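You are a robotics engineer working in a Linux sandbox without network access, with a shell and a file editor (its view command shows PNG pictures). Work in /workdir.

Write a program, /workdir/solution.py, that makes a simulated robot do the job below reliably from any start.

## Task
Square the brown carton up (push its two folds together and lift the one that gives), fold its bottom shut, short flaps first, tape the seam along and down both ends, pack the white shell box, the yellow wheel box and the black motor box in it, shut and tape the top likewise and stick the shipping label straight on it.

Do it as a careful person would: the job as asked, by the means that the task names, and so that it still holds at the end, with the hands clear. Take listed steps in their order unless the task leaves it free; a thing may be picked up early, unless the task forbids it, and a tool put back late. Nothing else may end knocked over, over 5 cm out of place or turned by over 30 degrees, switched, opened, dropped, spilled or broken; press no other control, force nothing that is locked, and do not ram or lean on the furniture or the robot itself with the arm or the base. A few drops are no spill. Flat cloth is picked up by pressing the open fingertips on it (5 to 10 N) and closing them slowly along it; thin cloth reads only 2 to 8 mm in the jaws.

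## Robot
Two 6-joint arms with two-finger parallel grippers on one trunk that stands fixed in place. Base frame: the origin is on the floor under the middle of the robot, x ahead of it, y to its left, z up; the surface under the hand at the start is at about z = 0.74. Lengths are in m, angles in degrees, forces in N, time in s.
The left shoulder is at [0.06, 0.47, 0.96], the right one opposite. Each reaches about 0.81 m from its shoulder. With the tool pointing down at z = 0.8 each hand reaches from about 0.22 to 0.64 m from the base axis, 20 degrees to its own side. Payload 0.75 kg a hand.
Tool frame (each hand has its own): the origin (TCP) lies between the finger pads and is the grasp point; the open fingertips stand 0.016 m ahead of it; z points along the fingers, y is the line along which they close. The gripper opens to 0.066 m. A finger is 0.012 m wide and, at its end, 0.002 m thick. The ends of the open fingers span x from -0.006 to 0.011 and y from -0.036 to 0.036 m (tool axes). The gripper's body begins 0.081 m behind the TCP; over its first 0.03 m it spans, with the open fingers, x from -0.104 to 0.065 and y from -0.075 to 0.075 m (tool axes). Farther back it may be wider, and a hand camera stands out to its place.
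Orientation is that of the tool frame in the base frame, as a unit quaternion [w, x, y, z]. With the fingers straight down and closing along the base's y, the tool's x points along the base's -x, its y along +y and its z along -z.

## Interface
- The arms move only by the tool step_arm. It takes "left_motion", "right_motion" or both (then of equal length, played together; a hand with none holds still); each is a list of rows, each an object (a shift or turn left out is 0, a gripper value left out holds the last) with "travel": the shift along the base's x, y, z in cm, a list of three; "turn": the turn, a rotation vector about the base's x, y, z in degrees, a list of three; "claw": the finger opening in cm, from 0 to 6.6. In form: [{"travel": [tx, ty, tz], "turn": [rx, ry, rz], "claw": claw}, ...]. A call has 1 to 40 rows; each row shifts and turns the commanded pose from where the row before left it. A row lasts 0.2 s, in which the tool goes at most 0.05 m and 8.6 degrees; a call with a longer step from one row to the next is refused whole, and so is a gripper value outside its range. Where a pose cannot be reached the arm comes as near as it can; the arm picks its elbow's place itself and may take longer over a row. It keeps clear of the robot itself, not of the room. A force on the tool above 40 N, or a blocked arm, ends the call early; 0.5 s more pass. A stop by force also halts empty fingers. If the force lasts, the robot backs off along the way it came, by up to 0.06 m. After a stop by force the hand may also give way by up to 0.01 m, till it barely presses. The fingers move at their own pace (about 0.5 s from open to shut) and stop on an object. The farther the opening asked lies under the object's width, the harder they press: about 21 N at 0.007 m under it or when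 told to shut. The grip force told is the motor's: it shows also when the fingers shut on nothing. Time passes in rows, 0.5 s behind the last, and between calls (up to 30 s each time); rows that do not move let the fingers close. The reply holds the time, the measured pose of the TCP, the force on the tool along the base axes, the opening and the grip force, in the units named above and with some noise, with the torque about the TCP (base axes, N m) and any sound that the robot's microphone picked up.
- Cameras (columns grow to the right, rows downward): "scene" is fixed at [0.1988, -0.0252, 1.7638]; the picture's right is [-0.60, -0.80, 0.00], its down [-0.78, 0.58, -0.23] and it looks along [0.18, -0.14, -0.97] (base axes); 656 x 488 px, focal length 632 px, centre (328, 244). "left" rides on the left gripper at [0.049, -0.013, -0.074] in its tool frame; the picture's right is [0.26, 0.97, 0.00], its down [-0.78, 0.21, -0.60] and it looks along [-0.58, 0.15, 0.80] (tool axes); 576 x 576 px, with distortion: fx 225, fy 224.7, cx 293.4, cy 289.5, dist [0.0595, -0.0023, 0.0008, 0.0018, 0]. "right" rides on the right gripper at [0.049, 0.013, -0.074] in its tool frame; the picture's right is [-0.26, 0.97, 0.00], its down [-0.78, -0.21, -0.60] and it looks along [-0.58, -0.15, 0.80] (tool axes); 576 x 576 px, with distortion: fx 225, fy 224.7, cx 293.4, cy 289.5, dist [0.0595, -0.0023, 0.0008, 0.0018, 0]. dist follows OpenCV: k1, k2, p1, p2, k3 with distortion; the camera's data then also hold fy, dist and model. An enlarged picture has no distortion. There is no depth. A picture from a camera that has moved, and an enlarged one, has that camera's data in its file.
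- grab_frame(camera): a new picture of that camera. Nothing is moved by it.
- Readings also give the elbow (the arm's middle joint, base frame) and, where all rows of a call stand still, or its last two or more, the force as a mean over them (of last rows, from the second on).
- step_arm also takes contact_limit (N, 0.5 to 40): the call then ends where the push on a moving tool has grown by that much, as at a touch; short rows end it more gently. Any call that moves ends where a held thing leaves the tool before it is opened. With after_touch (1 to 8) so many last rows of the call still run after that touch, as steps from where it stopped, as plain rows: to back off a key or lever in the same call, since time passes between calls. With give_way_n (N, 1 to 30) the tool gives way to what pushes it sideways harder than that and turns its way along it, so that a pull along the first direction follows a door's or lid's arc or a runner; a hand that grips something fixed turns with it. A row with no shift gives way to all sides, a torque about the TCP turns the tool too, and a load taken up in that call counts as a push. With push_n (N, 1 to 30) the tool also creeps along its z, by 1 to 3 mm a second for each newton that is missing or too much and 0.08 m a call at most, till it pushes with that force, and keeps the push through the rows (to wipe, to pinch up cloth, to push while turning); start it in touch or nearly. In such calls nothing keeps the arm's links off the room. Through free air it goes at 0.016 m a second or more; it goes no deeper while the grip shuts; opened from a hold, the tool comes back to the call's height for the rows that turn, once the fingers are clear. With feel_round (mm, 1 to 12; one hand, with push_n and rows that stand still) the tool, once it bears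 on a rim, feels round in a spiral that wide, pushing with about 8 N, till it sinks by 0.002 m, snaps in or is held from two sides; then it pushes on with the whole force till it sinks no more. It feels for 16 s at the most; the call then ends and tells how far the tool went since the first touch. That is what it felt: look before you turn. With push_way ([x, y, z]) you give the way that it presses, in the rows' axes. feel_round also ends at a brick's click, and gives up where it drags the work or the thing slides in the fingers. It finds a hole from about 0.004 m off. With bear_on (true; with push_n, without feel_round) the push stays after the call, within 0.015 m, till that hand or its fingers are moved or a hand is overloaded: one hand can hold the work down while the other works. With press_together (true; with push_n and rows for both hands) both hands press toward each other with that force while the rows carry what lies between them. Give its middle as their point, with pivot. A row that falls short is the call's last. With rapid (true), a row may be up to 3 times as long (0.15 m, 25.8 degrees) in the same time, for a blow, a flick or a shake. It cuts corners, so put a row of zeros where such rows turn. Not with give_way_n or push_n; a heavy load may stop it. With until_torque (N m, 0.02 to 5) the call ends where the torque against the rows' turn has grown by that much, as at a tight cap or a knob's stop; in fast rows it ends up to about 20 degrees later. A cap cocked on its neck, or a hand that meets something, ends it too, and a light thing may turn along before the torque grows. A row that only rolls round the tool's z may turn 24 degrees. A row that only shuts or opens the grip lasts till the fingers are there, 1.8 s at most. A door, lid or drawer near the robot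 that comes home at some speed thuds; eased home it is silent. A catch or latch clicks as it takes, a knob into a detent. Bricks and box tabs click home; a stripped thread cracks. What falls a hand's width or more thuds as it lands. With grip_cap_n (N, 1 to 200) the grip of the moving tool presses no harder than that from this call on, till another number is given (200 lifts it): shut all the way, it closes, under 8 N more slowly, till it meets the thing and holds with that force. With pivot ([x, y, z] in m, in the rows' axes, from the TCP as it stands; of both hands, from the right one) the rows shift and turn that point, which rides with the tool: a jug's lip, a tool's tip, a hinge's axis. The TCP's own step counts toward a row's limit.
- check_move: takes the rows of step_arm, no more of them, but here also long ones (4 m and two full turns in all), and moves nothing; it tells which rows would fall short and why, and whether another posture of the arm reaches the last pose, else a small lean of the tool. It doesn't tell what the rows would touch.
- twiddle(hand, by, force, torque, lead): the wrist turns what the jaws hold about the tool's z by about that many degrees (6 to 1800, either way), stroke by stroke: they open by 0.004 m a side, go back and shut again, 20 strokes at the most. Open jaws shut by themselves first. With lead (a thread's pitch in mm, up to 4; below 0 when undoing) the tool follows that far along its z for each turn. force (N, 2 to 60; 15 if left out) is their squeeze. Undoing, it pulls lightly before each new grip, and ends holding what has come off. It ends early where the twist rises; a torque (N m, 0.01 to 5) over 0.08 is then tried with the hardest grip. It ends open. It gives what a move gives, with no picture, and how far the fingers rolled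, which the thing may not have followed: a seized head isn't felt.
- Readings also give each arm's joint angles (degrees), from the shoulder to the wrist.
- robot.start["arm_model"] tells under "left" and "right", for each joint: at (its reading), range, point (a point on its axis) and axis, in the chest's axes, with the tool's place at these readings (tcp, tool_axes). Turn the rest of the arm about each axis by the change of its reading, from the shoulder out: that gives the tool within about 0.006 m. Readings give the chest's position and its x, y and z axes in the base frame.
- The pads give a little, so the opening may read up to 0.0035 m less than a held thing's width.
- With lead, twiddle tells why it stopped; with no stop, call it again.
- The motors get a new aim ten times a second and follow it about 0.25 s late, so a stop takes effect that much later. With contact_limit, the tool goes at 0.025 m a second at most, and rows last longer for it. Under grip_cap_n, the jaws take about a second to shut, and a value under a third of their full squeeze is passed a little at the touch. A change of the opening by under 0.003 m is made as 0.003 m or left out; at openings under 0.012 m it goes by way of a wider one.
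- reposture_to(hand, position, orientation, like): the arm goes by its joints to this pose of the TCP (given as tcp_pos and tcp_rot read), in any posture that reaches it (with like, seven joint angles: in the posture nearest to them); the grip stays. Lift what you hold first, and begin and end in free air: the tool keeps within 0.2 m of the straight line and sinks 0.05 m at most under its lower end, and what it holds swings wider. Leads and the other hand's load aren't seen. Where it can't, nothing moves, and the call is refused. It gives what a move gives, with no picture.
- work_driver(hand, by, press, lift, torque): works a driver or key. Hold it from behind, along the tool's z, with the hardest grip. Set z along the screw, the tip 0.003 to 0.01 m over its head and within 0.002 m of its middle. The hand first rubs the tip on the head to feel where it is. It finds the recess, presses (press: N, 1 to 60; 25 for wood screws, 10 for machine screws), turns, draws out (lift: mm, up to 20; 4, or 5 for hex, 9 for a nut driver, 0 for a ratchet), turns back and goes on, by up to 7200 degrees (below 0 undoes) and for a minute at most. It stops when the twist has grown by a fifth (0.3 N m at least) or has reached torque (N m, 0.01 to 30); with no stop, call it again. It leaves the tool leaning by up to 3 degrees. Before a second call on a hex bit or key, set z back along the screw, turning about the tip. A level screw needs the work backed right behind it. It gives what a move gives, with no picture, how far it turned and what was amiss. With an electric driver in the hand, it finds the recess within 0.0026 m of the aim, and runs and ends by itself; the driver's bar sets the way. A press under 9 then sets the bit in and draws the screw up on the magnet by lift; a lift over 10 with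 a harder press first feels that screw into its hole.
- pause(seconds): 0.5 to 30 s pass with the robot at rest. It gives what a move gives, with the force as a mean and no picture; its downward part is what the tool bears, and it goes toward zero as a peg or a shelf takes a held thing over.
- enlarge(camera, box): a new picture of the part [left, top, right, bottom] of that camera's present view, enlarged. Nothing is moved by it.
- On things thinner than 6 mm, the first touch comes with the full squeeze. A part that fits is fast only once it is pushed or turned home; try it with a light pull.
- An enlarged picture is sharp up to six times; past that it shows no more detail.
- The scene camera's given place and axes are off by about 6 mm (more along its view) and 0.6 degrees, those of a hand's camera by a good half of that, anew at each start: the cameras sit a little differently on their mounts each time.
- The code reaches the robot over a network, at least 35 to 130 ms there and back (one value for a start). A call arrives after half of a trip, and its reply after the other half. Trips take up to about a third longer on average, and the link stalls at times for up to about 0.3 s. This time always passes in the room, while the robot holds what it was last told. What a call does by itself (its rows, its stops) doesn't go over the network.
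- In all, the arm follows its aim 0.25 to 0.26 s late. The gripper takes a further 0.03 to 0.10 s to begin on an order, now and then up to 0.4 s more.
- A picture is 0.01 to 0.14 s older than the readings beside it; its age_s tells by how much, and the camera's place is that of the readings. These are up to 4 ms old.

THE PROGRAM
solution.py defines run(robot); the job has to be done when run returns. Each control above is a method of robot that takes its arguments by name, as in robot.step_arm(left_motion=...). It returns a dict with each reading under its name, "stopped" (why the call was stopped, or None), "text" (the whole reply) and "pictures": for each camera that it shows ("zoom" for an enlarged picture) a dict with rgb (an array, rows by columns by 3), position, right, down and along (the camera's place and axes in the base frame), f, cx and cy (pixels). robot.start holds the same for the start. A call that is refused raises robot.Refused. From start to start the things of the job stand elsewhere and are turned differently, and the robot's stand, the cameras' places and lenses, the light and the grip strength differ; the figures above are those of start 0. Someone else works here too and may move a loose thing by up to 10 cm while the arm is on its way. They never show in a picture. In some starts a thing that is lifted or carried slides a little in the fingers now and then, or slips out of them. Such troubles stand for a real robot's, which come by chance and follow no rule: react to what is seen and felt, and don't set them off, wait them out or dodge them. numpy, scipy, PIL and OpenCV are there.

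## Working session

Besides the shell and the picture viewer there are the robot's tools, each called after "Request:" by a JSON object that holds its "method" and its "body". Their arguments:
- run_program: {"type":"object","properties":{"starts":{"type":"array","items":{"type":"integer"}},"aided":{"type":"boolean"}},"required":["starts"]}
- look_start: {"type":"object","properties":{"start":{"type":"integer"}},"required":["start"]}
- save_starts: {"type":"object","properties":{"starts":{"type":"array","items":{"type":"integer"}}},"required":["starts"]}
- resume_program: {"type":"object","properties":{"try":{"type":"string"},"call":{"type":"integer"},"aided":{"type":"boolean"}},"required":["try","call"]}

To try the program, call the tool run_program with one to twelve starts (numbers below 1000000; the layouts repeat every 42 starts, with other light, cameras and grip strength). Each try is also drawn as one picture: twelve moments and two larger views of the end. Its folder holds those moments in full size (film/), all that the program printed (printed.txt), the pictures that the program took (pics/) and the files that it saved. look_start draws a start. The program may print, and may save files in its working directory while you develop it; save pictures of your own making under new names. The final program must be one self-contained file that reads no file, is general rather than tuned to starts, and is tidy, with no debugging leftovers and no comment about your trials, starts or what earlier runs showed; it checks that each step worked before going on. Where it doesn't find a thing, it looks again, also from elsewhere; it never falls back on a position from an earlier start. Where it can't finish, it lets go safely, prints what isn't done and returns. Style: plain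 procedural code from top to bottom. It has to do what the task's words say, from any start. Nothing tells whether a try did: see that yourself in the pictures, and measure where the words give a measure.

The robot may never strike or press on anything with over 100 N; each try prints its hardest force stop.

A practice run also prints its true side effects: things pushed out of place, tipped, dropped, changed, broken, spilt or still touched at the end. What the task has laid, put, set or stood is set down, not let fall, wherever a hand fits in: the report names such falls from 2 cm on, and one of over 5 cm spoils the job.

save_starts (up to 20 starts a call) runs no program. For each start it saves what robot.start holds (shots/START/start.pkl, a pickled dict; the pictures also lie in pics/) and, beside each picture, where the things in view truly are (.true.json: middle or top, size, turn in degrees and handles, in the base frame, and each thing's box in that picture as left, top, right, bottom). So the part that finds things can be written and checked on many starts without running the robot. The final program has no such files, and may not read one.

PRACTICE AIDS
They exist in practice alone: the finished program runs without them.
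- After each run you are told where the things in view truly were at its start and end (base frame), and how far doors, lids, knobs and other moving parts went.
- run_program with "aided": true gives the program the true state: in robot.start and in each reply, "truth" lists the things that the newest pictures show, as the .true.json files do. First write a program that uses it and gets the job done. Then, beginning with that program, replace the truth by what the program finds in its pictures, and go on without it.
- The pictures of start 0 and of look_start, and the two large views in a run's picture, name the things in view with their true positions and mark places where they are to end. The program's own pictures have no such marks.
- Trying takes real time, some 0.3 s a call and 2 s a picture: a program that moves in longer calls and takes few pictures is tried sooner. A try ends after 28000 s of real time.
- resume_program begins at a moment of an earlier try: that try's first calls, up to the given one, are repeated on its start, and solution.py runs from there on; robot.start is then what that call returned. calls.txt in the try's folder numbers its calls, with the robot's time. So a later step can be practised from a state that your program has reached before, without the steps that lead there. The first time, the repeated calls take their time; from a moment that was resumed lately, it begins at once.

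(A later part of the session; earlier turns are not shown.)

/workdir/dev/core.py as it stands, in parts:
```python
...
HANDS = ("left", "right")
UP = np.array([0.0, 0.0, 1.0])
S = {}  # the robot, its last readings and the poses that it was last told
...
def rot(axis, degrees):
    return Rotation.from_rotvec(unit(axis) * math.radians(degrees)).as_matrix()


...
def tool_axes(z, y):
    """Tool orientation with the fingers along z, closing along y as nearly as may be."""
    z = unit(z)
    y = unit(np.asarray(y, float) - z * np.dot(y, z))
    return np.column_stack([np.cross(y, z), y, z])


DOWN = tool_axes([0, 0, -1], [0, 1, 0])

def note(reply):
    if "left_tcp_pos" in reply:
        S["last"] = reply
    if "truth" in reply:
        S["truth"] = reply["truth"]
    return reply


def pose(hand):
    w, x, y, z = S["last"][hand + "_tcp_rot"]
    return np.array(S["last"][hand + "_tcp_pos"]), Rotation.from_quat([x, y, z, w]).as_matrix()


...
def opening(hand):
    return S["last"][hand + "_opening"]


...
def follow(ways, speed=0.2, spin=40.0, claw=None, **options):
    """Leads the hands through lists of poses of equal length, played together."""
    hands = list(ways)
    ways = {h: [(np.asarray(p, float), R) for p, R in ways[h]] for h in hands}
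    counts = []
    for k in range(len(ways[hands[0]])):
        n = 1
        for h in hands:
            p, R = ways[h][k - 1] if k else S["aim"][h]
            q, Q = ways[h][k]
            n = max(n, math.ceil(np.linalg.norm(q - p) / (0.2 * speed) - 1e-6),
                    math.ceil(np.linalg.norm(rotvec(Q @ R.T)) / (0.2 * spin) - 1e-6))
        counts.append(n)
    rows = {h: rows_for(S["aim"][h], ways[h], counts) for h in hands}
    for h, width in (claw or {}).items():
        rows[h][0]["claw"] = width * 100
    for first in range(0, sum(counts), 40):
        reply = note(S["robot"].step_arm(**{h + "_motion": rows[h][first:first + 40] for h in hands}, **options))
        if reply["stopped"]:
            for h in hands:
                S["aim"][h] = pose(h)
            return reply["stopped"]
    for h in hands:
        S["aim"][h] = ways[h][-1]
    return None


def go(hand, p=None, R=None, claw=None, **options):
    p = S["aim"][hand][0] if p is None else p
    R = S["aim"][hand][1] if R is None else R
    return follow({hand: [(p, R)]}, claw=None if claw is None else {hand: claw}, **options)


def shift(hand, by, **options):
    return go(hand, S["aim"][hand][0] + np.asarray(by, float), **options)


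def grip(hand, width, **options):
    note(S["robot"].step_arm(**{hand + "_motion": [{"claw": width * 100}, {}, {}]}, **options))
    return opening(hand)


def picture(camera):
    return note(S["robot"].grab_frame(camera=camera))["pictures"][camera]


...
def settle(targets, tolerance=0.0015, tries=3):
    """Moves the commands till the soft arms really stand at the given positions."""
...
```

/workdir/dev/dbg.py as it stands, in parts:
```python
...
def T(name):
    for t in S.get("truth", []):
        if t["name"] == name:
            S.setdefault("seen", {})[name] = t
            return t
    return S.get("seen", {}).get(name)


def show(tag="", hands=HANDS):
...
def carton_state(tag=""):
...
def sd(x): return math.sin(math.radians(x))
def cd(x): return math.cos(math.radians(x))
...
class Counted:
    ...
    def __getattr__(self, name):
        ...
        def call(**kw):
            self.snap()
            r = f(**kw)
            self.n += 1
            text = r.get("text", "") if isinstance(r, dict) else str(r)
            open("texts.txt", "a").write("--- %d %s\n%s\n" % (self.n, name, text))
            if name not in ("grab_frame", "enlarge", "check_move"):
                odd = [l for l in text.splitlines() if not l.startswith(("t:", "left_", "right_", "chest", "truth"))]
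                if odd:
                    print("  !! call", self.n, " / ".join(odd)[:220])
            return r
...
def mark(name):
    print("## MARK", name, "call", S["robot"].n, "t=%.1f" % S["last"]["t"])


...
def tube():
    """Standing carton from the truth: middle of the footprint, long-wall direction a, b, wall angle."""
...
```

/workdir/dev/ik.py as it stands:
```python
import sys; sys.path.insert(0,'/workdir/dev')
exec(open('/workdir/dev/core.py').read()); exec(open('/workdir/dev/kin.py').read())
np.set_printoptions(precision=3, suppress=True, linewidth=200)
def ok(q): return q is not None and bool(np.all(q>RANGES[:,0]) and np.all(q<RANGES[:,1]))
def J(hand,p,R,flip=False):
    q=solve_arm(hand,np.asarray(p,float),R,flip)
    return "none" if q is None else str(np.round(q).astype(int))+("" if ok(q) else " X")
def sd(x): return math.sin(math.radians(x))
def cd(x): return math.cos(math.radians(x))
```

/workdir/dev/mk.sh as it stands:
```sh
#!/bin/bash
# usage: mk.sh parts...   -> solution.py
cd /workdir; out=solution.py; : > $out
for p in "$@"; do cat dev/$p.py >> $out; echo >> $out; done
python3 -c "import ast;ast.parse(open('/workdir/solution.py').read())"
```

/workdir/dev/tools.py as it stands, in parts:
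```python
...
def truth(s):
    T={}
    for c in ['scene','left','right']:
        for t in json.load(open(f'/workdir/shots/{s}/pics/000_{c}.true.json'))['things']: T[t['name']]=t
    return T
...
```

Request:
{"method": "resume_program", "body": {"try": "runs/022_start31", "call": 90, "aided": true}}

```text
start 31: the program ran to its end; ended at 162 s after 16 calls; force stops 1, the hardest at 41 N; side effects: none; picture: runs/023_start31/film.png
truly, at the start (base frame, m): brown carton middle [0.342, -0.055, 0.742], turned -103.0 degrees; white shell box middle [0.509, 0.133, 0.774], turned -6.0 degrees; brown carton inside top [0.299, -0.045, 0.818], turned -103.0 degrees; yellow wheel box middle [0.314, 0.252, 0.755], turned -10.0 degrees; black motor box middle [0.267, 0.345, 0.758], turned -62.0 degrees; shipping label middle [0.466, 0.273, 0.815], turned -83.0 degrees; brown carton left wall middle [0.35, -0.02, 0.748], turned to 2.0 degrees (shut 90.0, open 0.0); brown carton left top flap middle [0.433, -0.039, 0.748], turned to 0.0 degrees (shut 90.0, open 0.0); brown carton front top flap middle [0.429, -0.074, 0.742], turned to 0.0 degrees (shut 90.0, open 0.0); brown carton left bottom flap middle [0.267, -0.002, 0.748], turned to 0.0 degrees (shut 90.0, open 0.0); brown carton front bottom flap middle [0.256, -0.035, 0.742], turned to 0.0 degrees (shut 90.0, open 0.0); brown carton back wall middle [0.31, -0.201, 0.751], turned to 178.0 degrees (shut 90.0, open 0.0); brown carton back top flap middle [0.396, -0.22, 0.751], turned to 0.0 degrees (shut 90.0, open 0.0); brown carton back bottom flap middle [0.223, -0.182, 0.751], turned to 0.0 degrees (shut 90.0, open 0.0); label feeder middle [0.504, 0.278, 0.777], turned -83.0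 degrees; red tape gun middle [0.389, -0.399, 0.769], turned 7.0 degrees
truly, at the end (base frame, m): brown carton middle [0.301, -0.052, 0.866], turned -100.0 degrees; white shell box middle [0.565, 0.133, 0.774], turned -10.0 degrees; yellow wheel box middle [0.314, 0.252, 0.755], turned -10.0 degrees; black motor box middle [0.267, 0.345, 0.758], turned -62.0 degrees; shipping label middle [0.466, 0.273, 0.815], turned -83.0 degrees; brown carton left bottom flap middle [0.376, 0.005, 0.951], turned to 6.5 degrees (shut 90.0, open 0.0); brown carton right bottom flap middle [0.341, -0.209, 0.951], turned to 4.0 degrees (shut 90.0, open 0.0); brown carton back bottom flap middle [0.418, -0.152, 0.955], turned to -1.4 degrees (shut 90.0, open 0.0); brown carton front bottom flap middle [0.3, -0.052, 0.955], turned to -1.2 degrees (shut 90.0, open 0.0); brown carton right wall middle [0.339, -0.212, 0.866], turned to 58.2 degrees (shut 90.0, open 0.0); brown carton back wall middle [0.417, -0.152, 0.866], turned to 121.8 degrees (shut 90.0, open 0.0); brown carton left top flap middle [0.38, 0.009, 0.782], turned to -1.1 degrees (shut 90.0, open 0.0); brown carton right top flap middle [0.339, -0.211, 0.782], turned to -0.0 degrees (shut 90.0, open 0.0); brown carton front top flap middle [0.301, -0.052, 0.778], turned to -0.3 degrees (shut 90.0, open 0.0); brown carton back top flap middle [0.417, -0.152, 0.778], turned to 0.9 degrees (shut 90.0, open 0.0); red tape gun middle [0.389, -0.4, 0.769], turned 6.0 degrees
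truly, parts that move: brown carton left wall turns from 90 (shut) to 0 (open) degrees: 2 at the start, 2 to 111.2 on the way, 58.2 at the end; brown carton left top flap turns from 90 (shut) to 0 (open) degrees: 0 at the start, -1.4 to 0 on the way, -1.1 at the end; brown carton front top flap turns from 90 (shut) to 0 (open) degrees: 0 at the start, -1.2 to 1.9 on the way, -0.3 at the end; brown carton left bottom flap turns from 90 (shut) to 0 (open) degrees: 0 at the start, -3.4 to 42.1 on the way, 6.5 at the end; brown carton front bottom flap turns from 90 (shut) to 0 (open) degrees: 0 at the start, -13.4 to 0.2 on the way, -1.2 at the end; brown carton back wall turns from 90 (shut) to 0 (open) degrees: 178 at the start, 68.8 to 178 on the way, 121.8 at the end; brown carton back top flap turns from 90 (shut) to 0 (open) degrees: 0 at the start, 0 to 2 on the way, 0.9 at the end; brown carton back bottom flap turns from 90 (shut) to 0 (open) degrees: 0 at the start, -4.8 to 5.7 on the way, -1.4 at the end
t joints allow a turn about the tool's z of: [70.0, -270.0] / stops so far: 2, the hardest at 42 N
grip           t=151.7 | l p=[0.377 0.006 0.969] e=[  1  25 -39] r=[  0.6   1.  -37.5] F=[0.  5.3 0. ] o=0.0027 | r p=[ 0.347 -0.214  0.972] e=[  0  -9 -17] r=[ -0.6   0.  -36.4] F=[-3.7 -6.5 -0.3] o=0.0025 
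     c=[0.32, -0.033, 0.868] yaw=-99.0 tilt=90 bW=140.1 bb=-1.1 fb=-1.2 ft=-0.3 lW=39.9 lb=-0.2 lt=-1.1 rW=39.9 rb=3.4 rt=-0.0
## MARK gripped call 97 t=151.7
  !! call 98 left joints allow a turn about the tool's z of: [190.0, -160.0] / right joints allow a turn about the tool's z of: [90.0, -250.0] / stops so far: 2, the hardest at 42 N
95 60.5 0.22 -0.28 0.0025 0.0025
  !! call 99 left joints allow a turn about the tool's z of: [200.0, -150.0] / right joints allow a turn about the tool's z of: [100.0, -240.0] / stops so far: 2, the hardest at 42 N
105 73.3 0.32 -0.18 0.0027 0.0023
  !! call 100 left joints allow a turn about the tool's z of: [210.0, -140.0] / right joints allow a turn about the tool's z of: [110.0, -230.0] / stops so far: 2, the hardest at 42 N
115 79.6 0.24 -0.4 0.0023 0.0025
  !! call 101 left joints allow a turn about the tool's z of: [220.0, -130.0] / right joints allow a turn about the tool's z of: [120.0, -220.0] / stops so far: 2, the hardest at 42 N
125 90.3 0.22 -0.38 0.0025 0.0025
  !! call 102 left joints allow a turn about the tool's z of: [230.0, -120.0] / right joints allow a turn about the tool's z of: [130.0, -210.0] / stops so far: 2, the hardest at 42 N
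135 99.0 0.2 -0.4 0.0023 0.0027
bent           t=157.5 | l p=[ 0.368 -0.003  0.978] e=[ -9  16 -30] r=[  0.4  -0.4 -39.3] F=[ 0.6 -5.6  1.2] o=0.0023 | r p=[ 0.348 -0.21   0.972] e=[  0  -5 -18] r=[  0.    0.3 -37.8] F=[-2.3 -0.7 -0.1] o=0.0027 
     c=[0.277, -0.105, 0.872] yaw=-99.0 tilt=91 bW=81.0 bb=-1.5 bt=0.6 fb=-1.2 lW=98.9 lb=-3.1 lt=-1.1 rW=98.9 rb=5.4 rt=-0.0
  !! call 103 left joints allow a turn about the tool's z of: [180.0, -160.0] / right joints allow a turn about the tool's z of: [90.0, -260.0] / stops so far: 2, the hardest at 42 N
  !! call 104 left joints allow a turn about the tool's z of: [180.0, -160.0] / right joints allow a turn about the tool's z of: [90.0, -260.0] / stops so far: 2, the hardest at 42 N
  !! call 105 left joints allow a turn about the tool's z of: [180.0, -160.0] / right joints allow a turn about the tool's z of: [90.0, -250.0] / stops so far: 2, the hardest at 42 N
RESULT 135 58.2
## MARK bent call 105 t=162.4
## END call 106
```

```bash
cd /workdir && grep -v -E "^(left|right)_|^chest|^truth|joints allow" runs/023_start31/texts.txt | cut -c1-330 | head -40; head -12 runs/023_start31/printed.txt | cut -c1-200
```

```text
--- 91 grab_frame
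taken
--- 92 step_arm
t: 145.9
stops so far: 2, the hardest at 42 N
--- 93 step_arm
t: 147.3
stops so far: 2, the hardest at 42 N
--- 94 step_arm
t: 148.4
stops so far: 2, the hardest at 42 N
--- 95 step_arm
t: 149.1
stops so far: 2, the hardest at 42 N
--- 96 step_arm
t: 149.9
stops so far: 2, the hardest at 42 N
--- 97 step_arm
t: 151.7
stops so far: 2, the hardest at 42 N
--- 98 step_arm
t: 153.0
stops so far: 2, the hardest at 42 N
--- 99 step_arm
t: 154.3
stops so far: 2, the hardest at 42 N
--- 100 step_arm
t: 155.3
stops so far: 2, the hardest at 42 N
--- 101 step_arm
t: 156.4
stops so far: 2, the hardest at 42 N
--- 102 step_arm
t: 157.5
stops so far: 2, the hardest at 42 N
--- 103 step_arm
t: 159.6
stops so far: 2, the hardest at 42 N
--- 104 step_arm
t: 161.4
restored 022 call 91
  !! call 92 left joints allow a turn about the tool's z of: [160.0, -180.0] / right joints allow a turn about the tool's z of: [70.0, -270.0] / stops so far: 2, the hardest at 42 N
  !! call 93 left joints allow a turn about the tool's z of: [160.0, -180.0] / right joints allow a turn about the tool's z of: [70.0, -270.0] / stops so far: 2, the hardest at 42 N
  !! call 94 left joints allow a turn about the tool's z of: [160.0, -180.0] / right joints allow a turn about the tool's z of: [70.0, -270.0] / stops so far: 2, the hardest at 42 N
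  !! call 95 left joints allow a turn about the tool's z of: [160.0, -180.0] / right joints allow a turn about the tool's z of: [70.0, -270.0] / stops so far: 2, the hardest at 42 N
  !! call 96 left joints allow a turn about the tool's z of: [160.0, -180.0] / right joints allow a turn about the tool's z of: [70.0, -270.0] / stops so far: 2, the hardest at 42 N
  !! call 97 left joints allow a turn about the tool's z of: [160.0, -180.0] / right joints allow a turn about the tool's z of: [70.0, -270.0] / stops so far: 2, the hardest at 42 N
grip           t=151.7 | l p=[0.377 0.006 0.969] e=[  1  25 -39] r=[  0.6   1.  -37.5] F=[0.  5.3 0. ] o=0.0027 | r p=[ 0.347 -0.214  0.972] e=[  0  -9 -17] r=[ -0.6   0.  -36.4] F=[-3.7 -6.5 -0.3] o=
     c=[0.32, -0.033, 0.868] yaw=-99.0 tilt=90 bW=140.1 bb=-1.1 fb=-1.2 ft=-0.3 lW=39.9 lb=-0.2 lt=-1.1 rW=39.9 rb=3.4 rt=-0.0
## MARK gripped call 97 t=151.7
  !! call 98 left joints allow a turn about the tool's z of: [190.0, -160.0] / right joints allow a turn about the tool's z of: [90.0, -250.0] / stops so far: 2, the hardest at 42 N
95 60.5 0.22 -0.28 0.0025 0.0025
```

```bash
cd /workdir && sed -i 's/("t:", "left_", "right_", "chest", "truth"))\]/("t:", "left_", "right_", "chest", "truth", "stops so", "left joints", "right joints"))]/' dev/dbg.py && cat > dev/x.py <<'EOF'
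RESUME=85
def body():
    picture("scene")
    m,a,b,th=tube()
    def Rr(th): return tool_axes(-UP,-(a*sd(th)-b*cd(th)))
    r=S["robot"].check_move(right_motion=[{"travel":[0,0,1]}]); print(r)
    show("pre")
    follow({h:[(S["aim"][h][0],Rr(145))] for h in HANDS},spin=30); show("bent"); carton_state(); print({k:v for k,v in S["last"].items() if not k.startswith(("left","right","truth","text"))})
EOF
dev/mk.sh core kin dbg x
```

```text
(no output)
```

Request:
{"method": "resume_program", "body": {"try": "runs/022_start31", "call": 85, "aided": true}}

```text
start 31: the program ran to its end; ended at 139 s after 3 calls; force stops 1, the hardest at 41 N; side effects: parcel left bottom is still touched; parcel right bottom is still touched; picture: runs/024_start31/film.png
truly, at the start (base frame, m): brown carton middle [0.342, -0.055, 0.742], turned -103.0 degrees; white shell box middle [0.509, 0.133, 0.774], turned -6.0 degrees; brown carton inside top [0.299, -0.045, 0.818], turned -103.0 degrees; yellow wheel box middle [0.314, 0.252, 0.755], turned -10.0 degrees; black motor box middle [0.267, 0.345, 0.758], turned -62.0 degrees; shipping label middle [0.466, 0.273, 0.815], turned -83.0 degrees; brown carton left wall middle [0.35, -0.02, 0.748], turned to 2.0 degrees (shut 90.0, open 0.0); brown carton left top flap middle [0.433, -0.039, 0.748], turned to 0.0 degrees (shut 90.0, open 0.0); brown carton front top flap middle [0.429, -0.074, 0.742], turned to 0.0 degrees (shut 90.0, open 0.0); brown carton left bottom flap middle [0.267, -0.002, 0.748], turned to 0.0 degrees (shut 90.0, open 0.0); brown carton front bottom flap middle [0.256, -0.035, 0.742], turned to 0.0 degrees (shut 90.0, open 0.0); brown carton back wall middle [0.31,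 -0.201, 0.751], turned to 178.0 degrees (shut 90.0, open 0.0); brown carton back top flap middle [0.396, -0.22, 0.751], turned to 0.0 degrees (shut 90.0, open 0.0); brown carton back bottom flap middle [0.223, -0.182, 0.751], turned to 0.0 degrees (shut 90.0, open 0.0); label feeder middle [0.504, 0.278, 0.777], turned -83.0 degrees; red tape gun middle [0.389, -0.399, 0.769], turned 7.0 degrees
truly, at the end (base frame, m): brown carton middle [0.278, -0.138, 0.871], turned -96.0 degrees; white shell box middle [0.565, 0.133, 0.774], turned -10.0 degrees; brown carton inside top [0.356, -0.146, 0.914], turned -96.0 degrees; yellow wheel box middle [0.314, 0.252, 0.755], turned -10.0 degrees; black motor box middle [0.267, 0.345, 0.758], turned -62.0 degrees; shipping label middle [0.466, 0.273, 0.815], turned -83.0 degrees; brown carton left bottom flap middle [0.366, -0.007, 0.954], turned to -2.9 degrees (shut 90.0, open 0.0); brown carton right bottom flap middle [0.344, -0.23, 0.954], turned to 1.5 degrees (shut 90.0, open 0.0); brown carton left wall middle [0.364, -0.008, 0.869], turned to 110.4 degrees (shut 90.0, open 0.0); brown carton right wall middle [0.342, -0.231, 0.869], turned to 110.4 degrees (shut 90.0, open 0.0); brown carton back bottom flap middle [0.431, -0.101, 0.956], turned to -1.3 degrees (shut 90.0, open 0.0); brown carton front bottom flap middle [0.28, -0.138, 0.96], turned to -1.4 degrees (shut 90.0, open 0.0); brown carton back wall middle [0.427, -0.101, 0.867], turned to 69.6 degrees (shut 90.0, open 0.0); brown carton left top flap middle [0.361, -0.007, 0.784], turned to -1.2 degrees (shut 90.0, open 0.0); brown carton right top flap middle [0.339, -0.23, 0.784], turned to -0.0 degrees (shut 90.0, open 0.0); brown carton back top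 flap middle [0.424, -0.1, 0.778], turned to 1.0 degrees (shut 90.0, open 0.0)
truly, parts that move: brown carton left wall turns from 90 (shut) to 0 (open) degrees: 2 at the start, 2 to 110.4 on the way, 110.4 at the end; brown carton left top flap turns from 90 (shut) to 0 (open) degrees: 0 at the start, -1.4 to 0 on the way, -1.2 at the end; brown carton front top flap turns from 90 (shut) to 0 (open) degrees: 0 at the start, -1.2 to 1.9 on the way, -1.1 at the end; brown carton left bottom flap turns from 90 (shut) to 0 (open) degrees: 0 at the start, -2.9 to 42.1 on the way, -2.9 at the end; brown carton front bottom flap turns from 90 (shut) to 0 (open) degrees: 0 at the start, -13.4 to 0.2 on the way, -1.4 at the end; brown carton back wall turns from 90 (shut) to 0 (open) degrees: 178 at the start, 69.6 to 178 on the way, 69.6 at the end; brown carton back top flap turns from 90 (shut) to 0 (open) degrees: 0 at the start, 0 to 2 on the way, 1 at the end; brown carton back bottom flap turns from 90 (shut) to 0 (open) degrees: 0 at the start, -4.8 to 5.7 on the way, -1.3 at the end
.028, 0.866], 'now': 77.2, 'shut_open': [90.0, 0.0]}, {'name': 'brown carton right wall', 'centre': [0.346, -0.222, 0.869], 'moves': 'turns', 'axis': [0.0, 0.01, 1.0], 'pivot': [0.276, -0.194, 0.868], 'now': 77.2, 'shut_open': [90.0, 0.0]}, {'name': 'brown carton back bottom flap', 'centre': [0.434, -0.136, 0.956], 'handles': [[0.431, -0.171, 0.986]], 'moves': 'turns', 'axis': [-0.13, -0.99, 0.01], 'pivot': [0.433, -0.136, 0.918], 'now': -1.3, 'shut_open': [90.0, 0.0]}, {'name': 'brown carton front bottom flap', 'centre': [0.288, -0.084, 0.956], 'handles': [[0.292, -0.048, 0.986]], 'moves': 'turns', 'axis': [0.13, 0.99, -0.01], 'pivot': [0.289, -0.085, 0.918], 'now': -1.4, 'shut_open':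 [90.0, 0.0]}, {'name': 'brown carton back wall', 'centre': [0.433, -0.137, 0.867], 'moves': 'turns', 'axis': [0.0, 0.01, 1.0], 'pivot': [0.417, -0.246, 0.869], 'now': 102.8, 'shut_open': [90.0, 0.0]}, {'name': 'brown carton left top flap', 'centre': [0.376, 0.0, 0.781], 'handles': [[0.376, 0.0, 0.752]], 'moves': 'turns', 'axis': [-0.94, 0.34, 0.0], 'pivot': [0.375, -0.001, 0.82], 'now': -1.2, 'shut_open': [90.0, 0.0]}, {'name': 'brown carton right top flap', 'centre': [0.346, -0.223, 0.784], 'handles': [[0.346, -0.223, 0.754]], 'moves': 'turns', 'axis': [0.94, -0.34, 0.0], 'pivot': [0.346, -0.222, 0.822], 'now': -0.0, 'shut_open': [90.0, 0.0]}, {'name': 'brown carton back top flap', 'centre': [0.432, -0.138, 0.779], 'handles': [[0.431, -0.138, 0.749]], 'moves': 'turns', 'axis': [0.13, 0.99, -0.01], 'pivot': [0.433, -0.137, 0.817], 'now': 1.2, 'shut_open': [90.0, 0.0]}], 'pictures': {}}
pre            t=137.2 | l p=[ 0.371 -0.005  0.968] e=[ -5  18 -29] r=[-0.  -0.7  2.7] F=[-2.5  4.8  0.5] o=0.0023 | r p=[ 0.374 -0.224  0.973] e=[  0  -7 -19] r=[-0.4  0.7  0.3] F=[-4.2 -4.  -0.3] o=0.0023 
  !! call 88 left hand out of reach, approached as far as the arm can: row 7 (row 7: the arm is stretched; short by 0.002 m and 6.0 degrees)
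bent           t=139.3 | l p=[ 0.362 -0.013  0.971] e=[-15   9 -25] r=[ -0.1  -0.7 -34. ] F=[-2.4 -4.7 -1.1] o=0.0025 | r p=[ 0.371 -0.217  0.973] e=[ -2   1 -18] r=[  0.7   1.1 -31.6] F=[-1.6  5.6 -0.1] o=0.0034 
     c=[0.278, -0.138, 0.871] yaw=-96.0 tilt=92 bW=69.6 bb=-1.3 bt=1.0 fb=-1.4 lW=110.4 lb=-2.9 lt=-1.2 rW=110.4 rb=1.5 rt=-0.0
{'stopped': None, 't': 139.3, 'chest position': [-0.0001, 0.0001, 0.9602], 'chest axes': [[1.0, 0.0, 0.0], [0.0, 1.0, 0.0], [0.0, 0.0, 1.0]], 'stops so far': '2, the hardest at 42 N', 'pictures': {}}
## END call 88
```

```bash
cd /workdir
cat > /tmp/t.py <<'EOF'
exec(open('/workdir/dev/ik.py').read()); from tools import *
for s in range(42):
    tr=truth(s); tr=tr if isinstance(tr,dict) else {t['name']:t for t in tr}
    def g(n):
        t=tr.get(n); return "   none      " if t is None else "%3d %3d %4d "%(round(t['centre'][0]*100),round(t['centre'][1]*100),t.get('yaw',0))
    print("%2d"%s,"gun",g('red tape gun')[:8],"C",g('brown carton'),"W",g('white shell box'),"Y",g('yellow wheel box'),"B",g('black motor box'),"F",g('label feeder'))
EOF
python3 /tmp/t.py
```

```text
 0 gun  39 -55  C  36 -19  -67  W  28   2 -160  Y  32  12    4  B  33  19  -32  F  50  14  -82 
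 1 gun    none  C  42 -15  -91  W  48   3   -6  Y  30  15  -90  B  42  27  -38  F  57  18  -86 
 2 gun  44 -60  C  36 -22  -95  W  46  -5 -176  Y  32   0 -122  B  43  10  174  F  57  12  -91 
 3 gun    none  C  37 -12  -95  W  30  13  -87  Y  39  13  -79  B  40  28   31  F  52  16  -92 
 4 gun    none  C  44  -8  -98  W  43  10   12  Y  38  22    3  B  36  28  162  F  58  23  -90 
 5 gun    none  C  45  -7  -71  W  39  13  -28  Y  48  25  143  B  36  29  179  F  62  21  -89 
 6 gun    none  C  40  -6  -90  W  40  14    0  Y  42  26 -145  B  31  23   74  F  56  26  -86 
 7 gun    none  C  31 -12  -86  W  34   6    6  Y  30  18  -28  B  48   3  -54  F  50  20 -102 
 8 gun    none  C  28  -2  -86  W  38  16  -15  Y  39  28   78  B  26  28  158  F  52  30  -81 
 9 gun    none  C  46  -8  -95  W  41  11   -3  Y  28  27 -107  B  42  25   49  F  57  21  -96 
10 gun    none  C  40 -25  -75  W  40  -2  140  Y  41  12  -44  B  54  -6  160  F    none      
11 gun    none  C  43 -11  -90  W  38   6  167  Y  35  16   -4  B  35  26   74  F  55  20  -90 
12 gun  44 -50  C  38 -13  -73  W  36   4    0  Y  40  18   62  B  26  24 -179  F  54  13 -101 
13 gun  44 -50  C  33 -15  -73  W  34   7   -8  Y  33  21   46  B  44  28  114  F  57   9 -102 
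14 gun    none  C  39 -12  -58  W  39   9 -177  Y  31  22  171  B  26   8   85  F  56  18  -80 
15 gun  39 -55  C  29 -20  -81  W  44  -1  -23  Y  26   2 -168  B  28  17  -52  F  49  16  -82 
16 gun  44 -60  C  34 -25  -65  W  48  -4  -12  Y  31   5   -8  B  38  13  121  F  51  10  -89 
17 gun    none  C  38  -6  -90  W  43  10  179  Y  31  16  163  B  28  34 -175  F  50  24  -90 
18 gun  39 -55  C  39 -21  -68  W  47   0    0  Y  31   6   26  B  28  19  110  F  47  15  -78 
19 gun    none  C  42 -21  -97  W  41  -2   -8  Y  26  -3   23  B  33  10 -133  F  51  11  -83 
20 gun  44 -45  C  47  -7  -90  W  36  33    2  Y  45  12    3  B  57  14   54  F    none      
21 gun    none  C  41  -9  -78  W  46  12 -174  Y  38  25 -106  B  23  22   52  F  50  24  -95 
22 gun    none  C    none       W  39   3    9  Y  45  13   81  B  36  23   -4  F  60  14  -90 
23 gun    none  C  45 -16  -78  W  53   2 -177  Y  37   8  -34  B  35  26   -5  F  54  20 -101 
24 gun    none  C  48 -20  -72  W  45  -2   11  Y  36   7  180  B  44  15    7  F  57  11  -86 
25 gun    none  C  40  -8  -85  W  29   9   -4  Y  27  21  -74  B  33  34   81  F  44  23  -95 
26 gun    none  C  42  -8  -77  W  48  11   -9  Y  30  10  115  B  34  22  -21  F  50  24  -70 
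27 gun    none  C  46  -6  -86  W  49  14  -29  Y  30  13  106  B  40  26  -70  F  52  31  -88 
28 gun    none  C  37  -5 -104  W  30  13    0  Y  29  21 -178  B  52   8   -5  F  52  26  -95 
29 gun  49 -55  C  48 -16  -87  W  56   2    0  Y  45  15    3  B  33  10  -61  F  61  15  -87 
30 gun    none  C  39 -15  -74  W  48   9  167  Y  42  21  130  B  29  21  -42  F  56  21  -95 
31 gun  39 -40  C  34  -6 -103  W  51  13   -6  Y  31  25  -10  B  27  34  -62  F  50  28  -83 
32 gun  49 -40  C  42  -4  -67  W  56  17   21  Y  35  16  122  B  37  30  -63  F  55  31  -84 
33 gun  39 -55  C  39 -20  -82  W  36  -2 -167  Y  23   0   93  B  32  17  109  F  46  12  -80 
34 gun  44 -40  C  39  -4  -63  W  45  16   -6  Y  33  18   96  B  44  26 -144  F  55  29  -90 
35 gun    none  C  49 -17  -86  W  47  -1   -7  Y  40   7  172  B  48  16  173  F  62  14  -84 
36 gun    none  C  42  -9  -85  W  47   7  179  Y  41  17 -157  B  40  27   76  F  61  24 -106 
37 gun  44 -45  C  39 -10  -81  W  35  11  -28  Y  38  23  159  B  57   6  -66  F    none      
38 gun  44 -60  C    none       W  37  -2    0  Y  33   5  178  B  28  19 -110  F  55  10  -92 
39 gun  44 -50  C  43 -11  -90  W  32   5  177  Y  35  16   -4  B  44  26 -163  F  55  20  -90 
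40 gun    none  C  43  -6  -90  W  30  14  121  Y  41  30  -87  B  43  10  163  F  55  24  -90 
41 gun    none  C  47  -3  -79  W  49  17 -160  Y  35  17   75  B  40  31 -112  F  58  31  -81 
```

```bash
cd /workdir && python3 - <<'EOF'
s=open('dev/core.py').read()
s=s.replace('''        if reply["stopped"]:
            for h in hands:
                S["aim"][h] = pose(h)
            return reply["stopped"]
''','''        if reply["stopped"] or "out of reach" in reply["text"]:
            for h in HANDS if reply["stopped"] else hands:
                S["aim"][h] = pose(h)
            return reply["stopped"] or "out of reach"
''')
s=s.replace('''DOWN = tool_axes''','''def heading(degrees):
    return np.array([math.cos(math.radians(degrees)), math.sin(math.radians(degrees)), 0.0])


def bearing(v):
    return math.degrees(math.atan2(v[1], v[0]))


def slant(toward, tilt, roll=0.0):
    """Tool orientation that points down, tilted toward a bearing; unrolled, the fingers close level."""
    return rot(UP, toward) @ rot([0, 1, 0], 180 - tilt) @ rot(UP, roll)


DOWN = tool_axes''')
open('dev/core.py','w').write(s)
EOF
cat > dev/x.py <<'EOF'
RESUME=90
def body():
    for h in HANDS: S["aim"][h]=pose(h)
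    picture("scene")
    m,a,b,th=tube(); d=a*cd(th)+b*sd(th); n=a*sd(th)-b*cd(th)
    out={"left":-n,"right":n}; H={"left":m-0.108*a+0.917*UP,"right":m+0.108*a+0.917*UP}
    def at(h,ang,r=0.055,tilt=55):
        R=slant(bearing(-out[h]),tilt)
        return H[h]+r*(UP*cd(ang)-out[h]*sd(ang))+0.004*(UP*sd(ang)+out[h]*cd(ang))-0.016*R[:,2],R
    follow({h:[(pose(h)[0]+out[h]*0.06+0.02*UP,pose(h)[1]),at(h,-25)] for h in HANDS},claw={h:0 for h in HANDS})
    settle({h:at(h,-25)[0] for h in HANDS}); off={h:S["aim"][h][0]-pose(h)[0] for h in HANDS}; show("ready")
    def way(h,angs,**k): return [(at(h,x,**k)[0]+off[h],at(h,x,**k)[1]) for x in angs]
    for angs in ((0,15,30),(45,60),(75,92)):
        follow({h:way(h,angs) for h in HANDS},speed=0.06); show(str(angs[-1])); carton_state()
    follow({"right":way("right",(70,45,20,-10))},speed=0.06); carton_state("r released")
    follow({"right":way("right",(20,45,70,92))},speed=0.06); carton_state("r again")
    note(S["robot"].pause(seconds=20)); picture("scene")
    follow({"right":way("right",(70,45,20,-10))},speed=0.06); carton_state("r released after 20 s")
    follow({"right":way("right",(20,45,70,90))+way("right",(105,120,135),tilt=35)},speed=0.06); show("135",["right"]); carton_state("r over"); picture("scene")
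    follow({"right":way("right",(120,100),tilt=35)+way("right",(70,45,20))},speed=0.06); carton_state("r released")
EOF
dev/mk.sh core kin dbg x
```

```text
(no output)
```

Request:
{"method": "resume_program", "body": {"try": "runs/022_start31", "call": 90, "aided": true}}

```text
start 31: the program ran to its end; ended at 189 s after 16 calls; force stops 0; side effects: parcel left bottom is still touched; parcel front top is still touched; picture: runs/025_start31/film.png
truly, at the start (base frame, m): brown carton middle [0.342, -0.055, 0.742], turned -103.0 degrees; white shell box middle [0.509, 0.133, 0.774], turned -6.0 degrees; brown carton inside top [0.299, -0.045, 0.818], turned -103.0 degrees; yellow wheel box middle [0.314, 0.252, 0.755], turned -10.0 degrees; black motor box middle [0.267, 0.345, 0.758], turned -62.0 degrees; shipping label middle [0.466, 0.273, 0.815], turned -83.0 degrees; brown carton left wall middle [0.35, -0.02, 0.748], turned to 2.0 degrees (shut 90.0, open 0.0); brown carton left top flap middle [0.433, -0.039, 0.748], turned to 0.0 degrees (shut 90.0, open 0.0); brown carton front top flap middle [0.429, -0.074, 0.742], turned to 0.0 degrees (shut 90.0, open 0.0); brown carton left bottom flap middle [0.267, -0.002, 0.748], turned to 0.0 degrees (shut 90.0, open 0.0); brown carton front bottom flap middle [0.256, -0.035, 0.742], turned to 0.0 degrees (shut 90.0, open 0.0); brown carton back wall middle [0.31, -0.201, 0.751], turned to 178.0 degrees (shut 90.0, open 0.0); brown carton back top flap middle [0.396, -0.22, 0.751], turned to 0.0 degrees (shut 90.0, open 0.0); brown carton back bottom flap middle [0.223, -0.182, 0.751], turned to 0.0 degrees (shut 90.0, open 0.0); label feeder middle [0.504, 0.278, 0.777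], turned -83.0 degrees; red tape gun middle [0.389, -0.399, 0.769], turned 7.0 degrees
truly, at the end (base frame, m): brown carton middle [0.241, -0.063, 0.892], turned 154.0 degrees; white shell box middle [0.565, 0.133, 0.774], turned -10.0 degrees; yellow wheel box middle [0.314, 0.252, 0.755], turned -10.0 degrees; black motor box middle [0.267, 0.345, 0.758], turned -62.0 degrees; shipping label middle [0.466, 0.273, 0.815], turned -83.0 degrees; brown carton left bottom flap middle [0.355, -0.076, 0.927], turned to 20.6 degrees (shut 90.0, open 0.0); brown carton front bottom flap middle [0.298, -0.004, 0.924], turned to -8.8 degrees (shut 90.0, open 0.0); brown carton left wall middle [0.31, -0.136, 0.89], turned to 59.9 degrees (shut 90.0, open 0.0); brown carton left top flap middle [0.254, -0.19, 0.855], turned to -1.1 degrees (shut 90.0, open 0.0); brown carton back wall middle [0.221, -0.132, 1.027], turned to 120.1 degrees (shut 90.0, open 0.0); brown carton back bottom flap middle [0.281, -0.077, 1.064], turned to -1.3 degrees (shut 90.0, open 0.0); brown carton back top flap middle [0.162, -0.187, 0.99], turned to 0.9 degrees (shut 90.0, open 0.0); brown carton front top flap middle [0.183, -0.122, 0.858], turned to 6.8 degrees (shut 90.0, open 0.0); brown carton right bottom flap middle [0.211, -0.008, 1.063], turned to 4.0 degrees (shut 90.0, open 0.0); brown carton right wall middle [0.152, -0.059, 1.029], turned to 59.9 degrees (shut 90.0, open 0.0); brown carton right top flap middle [0.096, -0.112, 0.994], turned to -0.0 degrees (shut 90.0, open 0.0)
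truly, parts that move: brown carton left wall turns from 90 (shut) to 0 (open) degrees: 2 at the start, 2 to 86.7 on the way, 59.9 at the end; brown carton left top flap turns from 90 (shut) to 0 (open) degrees: 0 at the start, -1.2 to 0 on the way, -1.1 at the end; brown carton front top flap turns from 90 (shut) to 0 (open) degrees: 0 at the start, -0.8 to 6.8 on the way, 6.8 at the end; brown carton left bottom flap turns from 90 (shut) to 0 (open) degrees: 0 at the start, -1.8 to 20.6 on the way, 20.6 at the end; brown carton front bottom flap turns from 90 (shut) to 0 (open) degrees: 0 at the start, -8.8 to 0 on the way, -8.8 at the end; brown carton back wall turns from 90 (shut) to 0 (open) degrees: 178 at the start, 93.3 to 178 on the way, 120.1 at the end; brown carton back top flap turns from 90 (shut) to 0 (open) degrees: 0 at the start, 0 to 1 on the way, 0.9 at the end; brown carton back bottom flap turns from 90 (shut) to 0 (open) degrees: 0 at the start, -1.3 to 0 on the way, -1.3 at the end
restored 023 call 91
ready          t=150.3 | l p=[0.39  0.038 0.972] e=[ 1  4 30] r=[-1.8  1.9 -1.3] F=[ 3.  -0.6  1.9] o=0.0023 | r p=[ 0.33  -0.25   0.973] e=[-2 -4 18] r=[1.3 0.8 1.8] F=[ 1.  -1.3  2.8] o=0.0000 
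30             t=152.3 | l p=[ 0.368 -0.006  0.97 ] e=[ 0  7 24] r=[-1.3  2.4 -1.2] F=[-6.2  7.6 -0.2] o=0.0023 | r p=[ 0.348 -0.206  0.972] e=[-4 -6 15] r=[1.1 1.3 1.9] F=[-3.9 -2.7  0.5] o=0.0000 
     c=[0.23, -0.036, 0.894] yaw=157.0 tilt=34 bW=103.7 bb=-1.3 bt=0.9 fb=-1.3 ft=1.5 lW=76.3 lb=7.1 lt=-1.2 rW=76.3 rb=4.0 rt=-0.0
60             t=153.7 | l p=[ 0.365 -0.024  0.953] e=[ 6  9 26] r=[-1.4  2.6 -0.5] F=[-4.1  9.6  1.1] o=0.0023 | r p=[ 0.357 -0.186  0.953] e=[-4 -6 14] r=[1.1 1.4 1.8] F=[-3.6 -3.5  1. ] o=0.0000 
     c=[0.23, -0.054, 0.898] yaw=157.0 tilt=41 bW=111.9 bb=-1.3 bt=0.9 fb=-2.5 ft=2.7 lW=68.1 lb=12.7 lt=-1.2 rW=68.1 rb=4.0 rt=-0.0
92             t=155.0 | l p=[ 0.369 -0.032  0.931] e=[14  9 33] r=[-2.1  2.   0.6] F=[4.8 4.7 4.1] o=0.0023 | r p=[ 0.364 -0.177  0.926] e=[-2 -6 16] r=[1.2 0.9 1.8] F=[-0.6 -1.6  1.9] o=0.0000 
     c=[0.239, -0.062, 0.894] yaw=155.0 tilt=48 bW=119.9 bb=-1.3 bt=0.9 fb=-7.4 ft=6.3 lW=60.1 lb=18.2 lt=-1.2 rW=60.1 rb=4.0 rt=-0.0
    r released c=[0.24, -0.063, 0.893] yaw=155.0 tilt=48 bW=120.0 bb=-1.3 bt=0.9 fb=-7.6 ft=6.3 lW=60.0 lb=18.5 lt=-1.2 rW=60.0 rb=4.0 rt=-0.0
    r again c=[0.24, -0.063, 0.893] yaw=155.0 tilt=49 bW=120.1 bb=-1.3 bt=0.9 fb=-7.7 ft=6.4 lW=59.9 lb=18.7 lt=-1.2 rW=59.9 rb=4.0 rt=-0.0
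    r released after 20 s c=[0.241, -0.063, 0.892] yaw=154.0 tilt=49 bW=120.1 bb=-1.3 bt=0.9 fb=-8.6 ft=6.6 lW=59.9 lb=20.3 lt=-1.1 rW=59.9 rb=4.0 rt=-0.0
135            t=186.5 | r p=[ 0.36  -0.182  0.895] e=[-2 -2 19] r=[1.6 1.2 1.5] F=[0.4 1.  3.9] o=0.0000 
    r over c=[0.241, -0.063, 0.892] yaw=154.0 tilt=48 bW=120.1 bb=-1.3 bt=0.9 fb=-8.7 ft=6.7 lW=59.9 lb=20.5 lt=-1.1 rW=59.9 rb=4.0
    r released c=[0.241, -0.063, 0.892] yaw=154.0 tilt=48 bW=120.1 bb=-1.3 bt=0.9 fb=-8.8 ft=6.8 lW=59.9 lb=20.6 lt=-1.1 rW=59.9 rb=4.0 rt=-0.0
## END call 106
```

```bash
cd /workdir && cat >> dev/core.py <<'EOF'


def bias(hand):
    """How far the command lies from where the soft arm has got to."""
    return S["aim"][hand][0] - pose(hand)[0]


def claws(**widths):
    rows = {h + "_motion": [{"claw": w * 100}, {}, {}] for h, w in widths.items()}
    note(S["robot"].step_arm(**rows))
EOF
cat > dev/x.py <<'EOF'
RESUME=64
SIDE={"left":-1,"right":1}
def overbend(top):
    m,a,b,th=tube()
    def Rr(h,th): return slant(bearing(-SIDE[h]*(a*sd(th)-b*cd(th))),20,90*SIDE[h])
    pt={h:m+SIDE[h]*0.108*a+0.974*UP for h in HANDS}
    follow({h:[(pt[h]+0.06*UP,Rr(h,th))] for h in HANDS},claw={h:0.06 for h in HANDS}); settle({h:pt[h]+0.06*UP for h in HANDS},0.003,1)
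    follow({h:[(pt[h]+bias(h),Rr(h,th))] for h in HANDS},speed=0.1); settle(pt,0.003,2)
    claws(left=0,right=0); show("grip"); carton_state()
    for k in (100,120,top):
        follow({h:[(S["aim"][h][0],Rr(h,k))] for h in HANDS},spin=30); print(k,tube()[3],S["last"]["left_torque"][2],S["last"]["right_torque"][2],opening("left"),opening("right"))
    w=tube()[3]; carton_state()
    follow({h:[(S["aim"][h][0],Rr(h,92))] for h in HANDS},spin=30)
    claws(left=0.05,right=0.05)
    follow({h:[(S["aim"][h][0]+0.075*UP,S["aim"][h][1])] for h in HANDS})
    print("RESULT",top,w,tube()[3]); mark("bent")
def body():
    picture("scene")
    c=T("brown carton"); a=rot(UP,-90)[:,0]; b=np.cross(UP,a)
    def R(t): return tool_axes(b*cd(t)-UP*sd(t),-(b*sd(t)+UP*cd(t)))
    go("right",[0.43,-0.09,1.02],R(92),speed=0.1)
    go("right",[0.43,-0.09,0.968],speed=0.05); carton_state()
    grip("right",0.04); shift("right",[0,0,0.08]); go("right",[0.38,-0.26,1.08],DOWN); picture("scene"); carton_state(); mark("standing")
    overbend(140)
    picture("scene")
EOF
dev/mk.sh core kin dbg x
```

```text
(no output)
```

Request:
{"method": "resume_program", "body": {"try": "runs/020_start31", "call": 64, "aided": true}}

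```text
start 31: the program ran to its end; ended at 133 s after 19 calls; force stops 0; side effects: none; picture: runs/026_start31/film.png
truly, at the start (base frame, m): brown carton middle [0.342, -0.055, 0.742], turned -103.0 degrees; white shell box middle [0.509, 0.133, 0.774], turned -6.0 degrees; brown carton inside top [0.299, -0.045, 0.818], turned -103.0 degrees; yellow wheel box middle [0.314, 0.252, 0.755], turned -10.0 degrees; black motor box middle [0.267, 0.345, 0.758], turned -62.0 degrees; shipping label middle [0.466, 0.273, 0.815], turned -83.0 degrees; brown carton left wall middle [0.35, -0.02, 0.748], turned to 2.0 degrees (shut 90.0, open 0.0); brown carton left top flap middle [0.433, -0.039, 0.748], turned to 0.0 degrees (shut 90.0, open 0.0); brown carton front top flap middle [0.429, -0.074, 0.742], turned to 0.0 degrees (shut 90.0, open 0.0); brown carton left bottom flap middle [0.267, -0.002, 0.748], turned to 0.0 degrees (shut 90.0, open 0.0); brown carton front bottom flap middle [0.256, -0.035, 0.742], turned to 0.0 degrees (shut 90.0, open 0.0); brown carton back wall middle [0.31, -0.201, 0.751], turned to 178.0 degrees (shut 90.0, open 0.0); brown carton back top flap middle [0.396, -0.22, 0.751], turned to 0.0 degrees (shut 90.0, open 0.0); brown carton back bottom flap middle [0.223, -0.182, 0.751], turned to 0.0 degrees (shut 90.0, open 0.0); label feeder middle [0.504, 0.278, 0.777], turned -83.0 degrees; red tape gun middle [0.389, -0.399, 0.769], turned 7.0 degrees
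truly, at the end (base frame, m): brown carton middle [0.28, -0.159, 0.866], turned -78.0 degrees; white shell box middle [0.565, 0.133, 0.774], turned -10.0 degrees; brown carton inside top [0.355, -0.143, 0.911], turned -78.0 degrees; yellow wheel box middle [0.314, 0.252, 0.755], turned -10.0 degrees; black motor box middle [0.267, 0.345, 0.758], turned -62.0 degrees; shipping label middle [0.466, 0.273, 0.815], turned -83.0 degrees; brown carton right bottom flap middle [0.379, -0.257, 0.951], turned to -0.9 degrees (shut 90.0, open 0.0); brown carton left bottom flap middle [0.333, -0.037, 0.951], turned to 0.2 degrees (shut 90.0, open 0.0); brown carton front bottom flap middle [0.28, -0.159, 0.955], turned to 0.2 degrees (shut 90.0, open 0.0); brown carton back bottom flap middle [0.431, -0.135, 0.955], turned to 0.5 degrees (shut 90.0, open 0.0); brown carton right wall middle [0.379, -0.256, 0.866], turned to 86.9 degrees (shut 90.0, open 0.0); brown carton left wall middle [0.333, -0.037, 0.866], turned to 86.9 degrees (shut 90.0, open 0.0); brown carton back wall middle [0.432, -0.135, 0.866], turned to 93.1 degrees (shut 90.0, open 0.0); brown carton right top flap middle [0.378, -0.256, 0.782], turned to -0.0 degrees (shut 90.0, open 0.0); brown carton front top flap middle [0.281, -0.158, 0.778], turned to 1.3 degrees (shut 90.0, open 0.0); brown carton back top flap middle [0.431, -0.135, 0.778], turned to 0.6 degrees (shut 90.0, open 0.0)
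truly, parts that move: brown carton left wall turns from 90 (shut) to 0 (open) degrees: 2 at the start, 2 to 135 on the way, 86.9 at the end; brown carton left top flap turns from 90 (shut) to 0 (open) degrees: 0 at the start, -1.4 to 0 on the way, -1.2 at the end; brown carton front top flap turns from 90 (shut) to 0 (open) degrees: 0 at the start, -0.5 to 1.6 on the way, 1.3 at the end; brown carton left bottom flap turns from 90 (shut) to 0 (open) degrees: 0 at the start, -12.8 to 0.2 on the way, 0.2 at the end; brown carton front bottom flap turns from 90 (shut) to 0 (open) degrees: 0 at the start, 0 to 0.2 on the way, 0.2 at the end; brown carton back wall turns from 90 (shut) to 0 (open) degrees: 178 at the start, 45 to 178 on the way, 93.1 at the end; brown carton back top flap turns from 90 (shut) to 0 (open) degrees: 0 at the start, 0 to 2.4 on the way, 0.6 at the end; brown carton back bottom flap turns from 90 (shut) to 0 (open) degrees: 0 at the start, -2.7 to 3.2 on the way, 0.5 at the end
restored 022 call 66
     c=[0.292, -0.089, 0.88] yaw=-88.0 tilt=95 bW=119.0 bb=3.2 bt=2.4 fb=0.2 ft=1.2 lW=61.0 lb=-0.0 lt=-1.4 rW=61.0 rb=-1.0
  !! call 69 right hand out of reach, approached as far as the arm can: row 2 (row 2: the arm is stretched; short by 0.019 m and 0.0 degrees)
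     c=[0.279, -0.105, 0.866] yaw=-88.0 tilt=90 bW=118.5 bb=0.5 bt=1.4 fb=0.2 lW=61.5 lb=-0.0 rW=61.5 rb=-1.0 rt=-0.0
## MARK standing call 71 t=117.2
grip           t=123.8 | l p=[ 0.349 -0.019  0.972] e=[ 13   5 -17] r=[2.8 0.5 0.8] F=[ 8.1 -0.6  3.3] o=0.0044 | r p=[ 0.35  -0.252  0.973] e=[ 0 -8  5] r=[-2.  -0.2 -1. ] F=[-0.8 -8.5  8.7] o=0.0034 
     c=[0.283, -0.106, 0.867] yaw=-87.0 tilt=90 bW=117.1 bb=0.5 bt=1.7 fb=0.2 lW=62.9 lb=-9.2 lt=-1.3 rW=62.9 rb=-7.9 rt=-0.0
100 104.3 -0.22 -0.27 0.0038 0.0034
120 126.0 -0.15 -0.21 0.0034 0.0032
140 135.0 -0.67 -0.54 0.004 0.004
     c=[0.293, -0.19, 0.87] yaw=-90.0 tilt=91 bW=45.0 bb=0.5 fb=0.2 ft=-0.5 lW=135.0 lb=-12.8 lt=-1.3 rW=135.0 rb=-7.7 rt=-0.0
RESULT 140 135.0 86.9
## MARK bent call 82 t=133.2
## END call 83
```

```bash
cd /workdir
cat > dev/x.py <<'EOF'
RESUME=83
def body():
    picture("scene")
    m,a,b,th=tube(); d=a*cd(th)+b*sd(th); n=a*sd(th)-b*cd(th)
    out={"left":-n,"right":n}; H={"left":m-0.108*a+0.917*UP,"right":m+0.108*a+0.917*UP}
    def at(h,ang,r=0.055,tilt=55):
        R=slant(bearing(-out[h]),tilt)
        return H[h]+r*(UP*cd(ang)-out[h]*sd(ang))+0.004*(UP*sd(ang)+out[h]*cd(ang))-0.016*R[:,2],R
    follow({h:[(H[h]+out[h]*0.07+0.13*UP,at(h,0)[1])] for h in HANDS})
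    follow({h:[at(h,-30)] for h in HANDS},claw={h:0 for h in HANDS})
    settle({h:at(h,-30)[0] for h in HANDS}); off={h:bias(h) for h in HANDS}; show("ready"); carton_state()
    def way(h,angs,**k): return [(at(h,x,**k)[0]+off[h],at(h,x,**k)[1]) for x in angs]
    for angs in ((0,15,30),(45,60),(75,92)):
        follow({h:way(h,angs) for h in HANDS},speed=0.06); show(str(angs[-1])); carton_state()
    mark("short down")
    follow({"right":way("right",(70,45,20))},speed=0.06); carton_state("r released")
    follow({"right":way("right",(45,70,92))},speed=0.06); carton_state("r again")
    note(S["robot"].pause(seconds=20)); picture("scene")
    follow({"right":way("right",(70,45,20))},speed=0.06); carton_state("r released after 20 s")
    follow({"right":way("right",(45,70,90))+way("right",(105,120,135),tilt=35)},speed=0.06); show("135",["right"]); carton_state("r over"); picture("scene")
    follow({"right":way("right",(120,100),tilt=35)+way("right",(70,45,20))},speed=0.06); carton_state("r released")
EOF
dev/mk.sh core kin dbg x; tail -1 runs/026_start31/calls.txt
```

```text
83 133.2 s grab_frame
```

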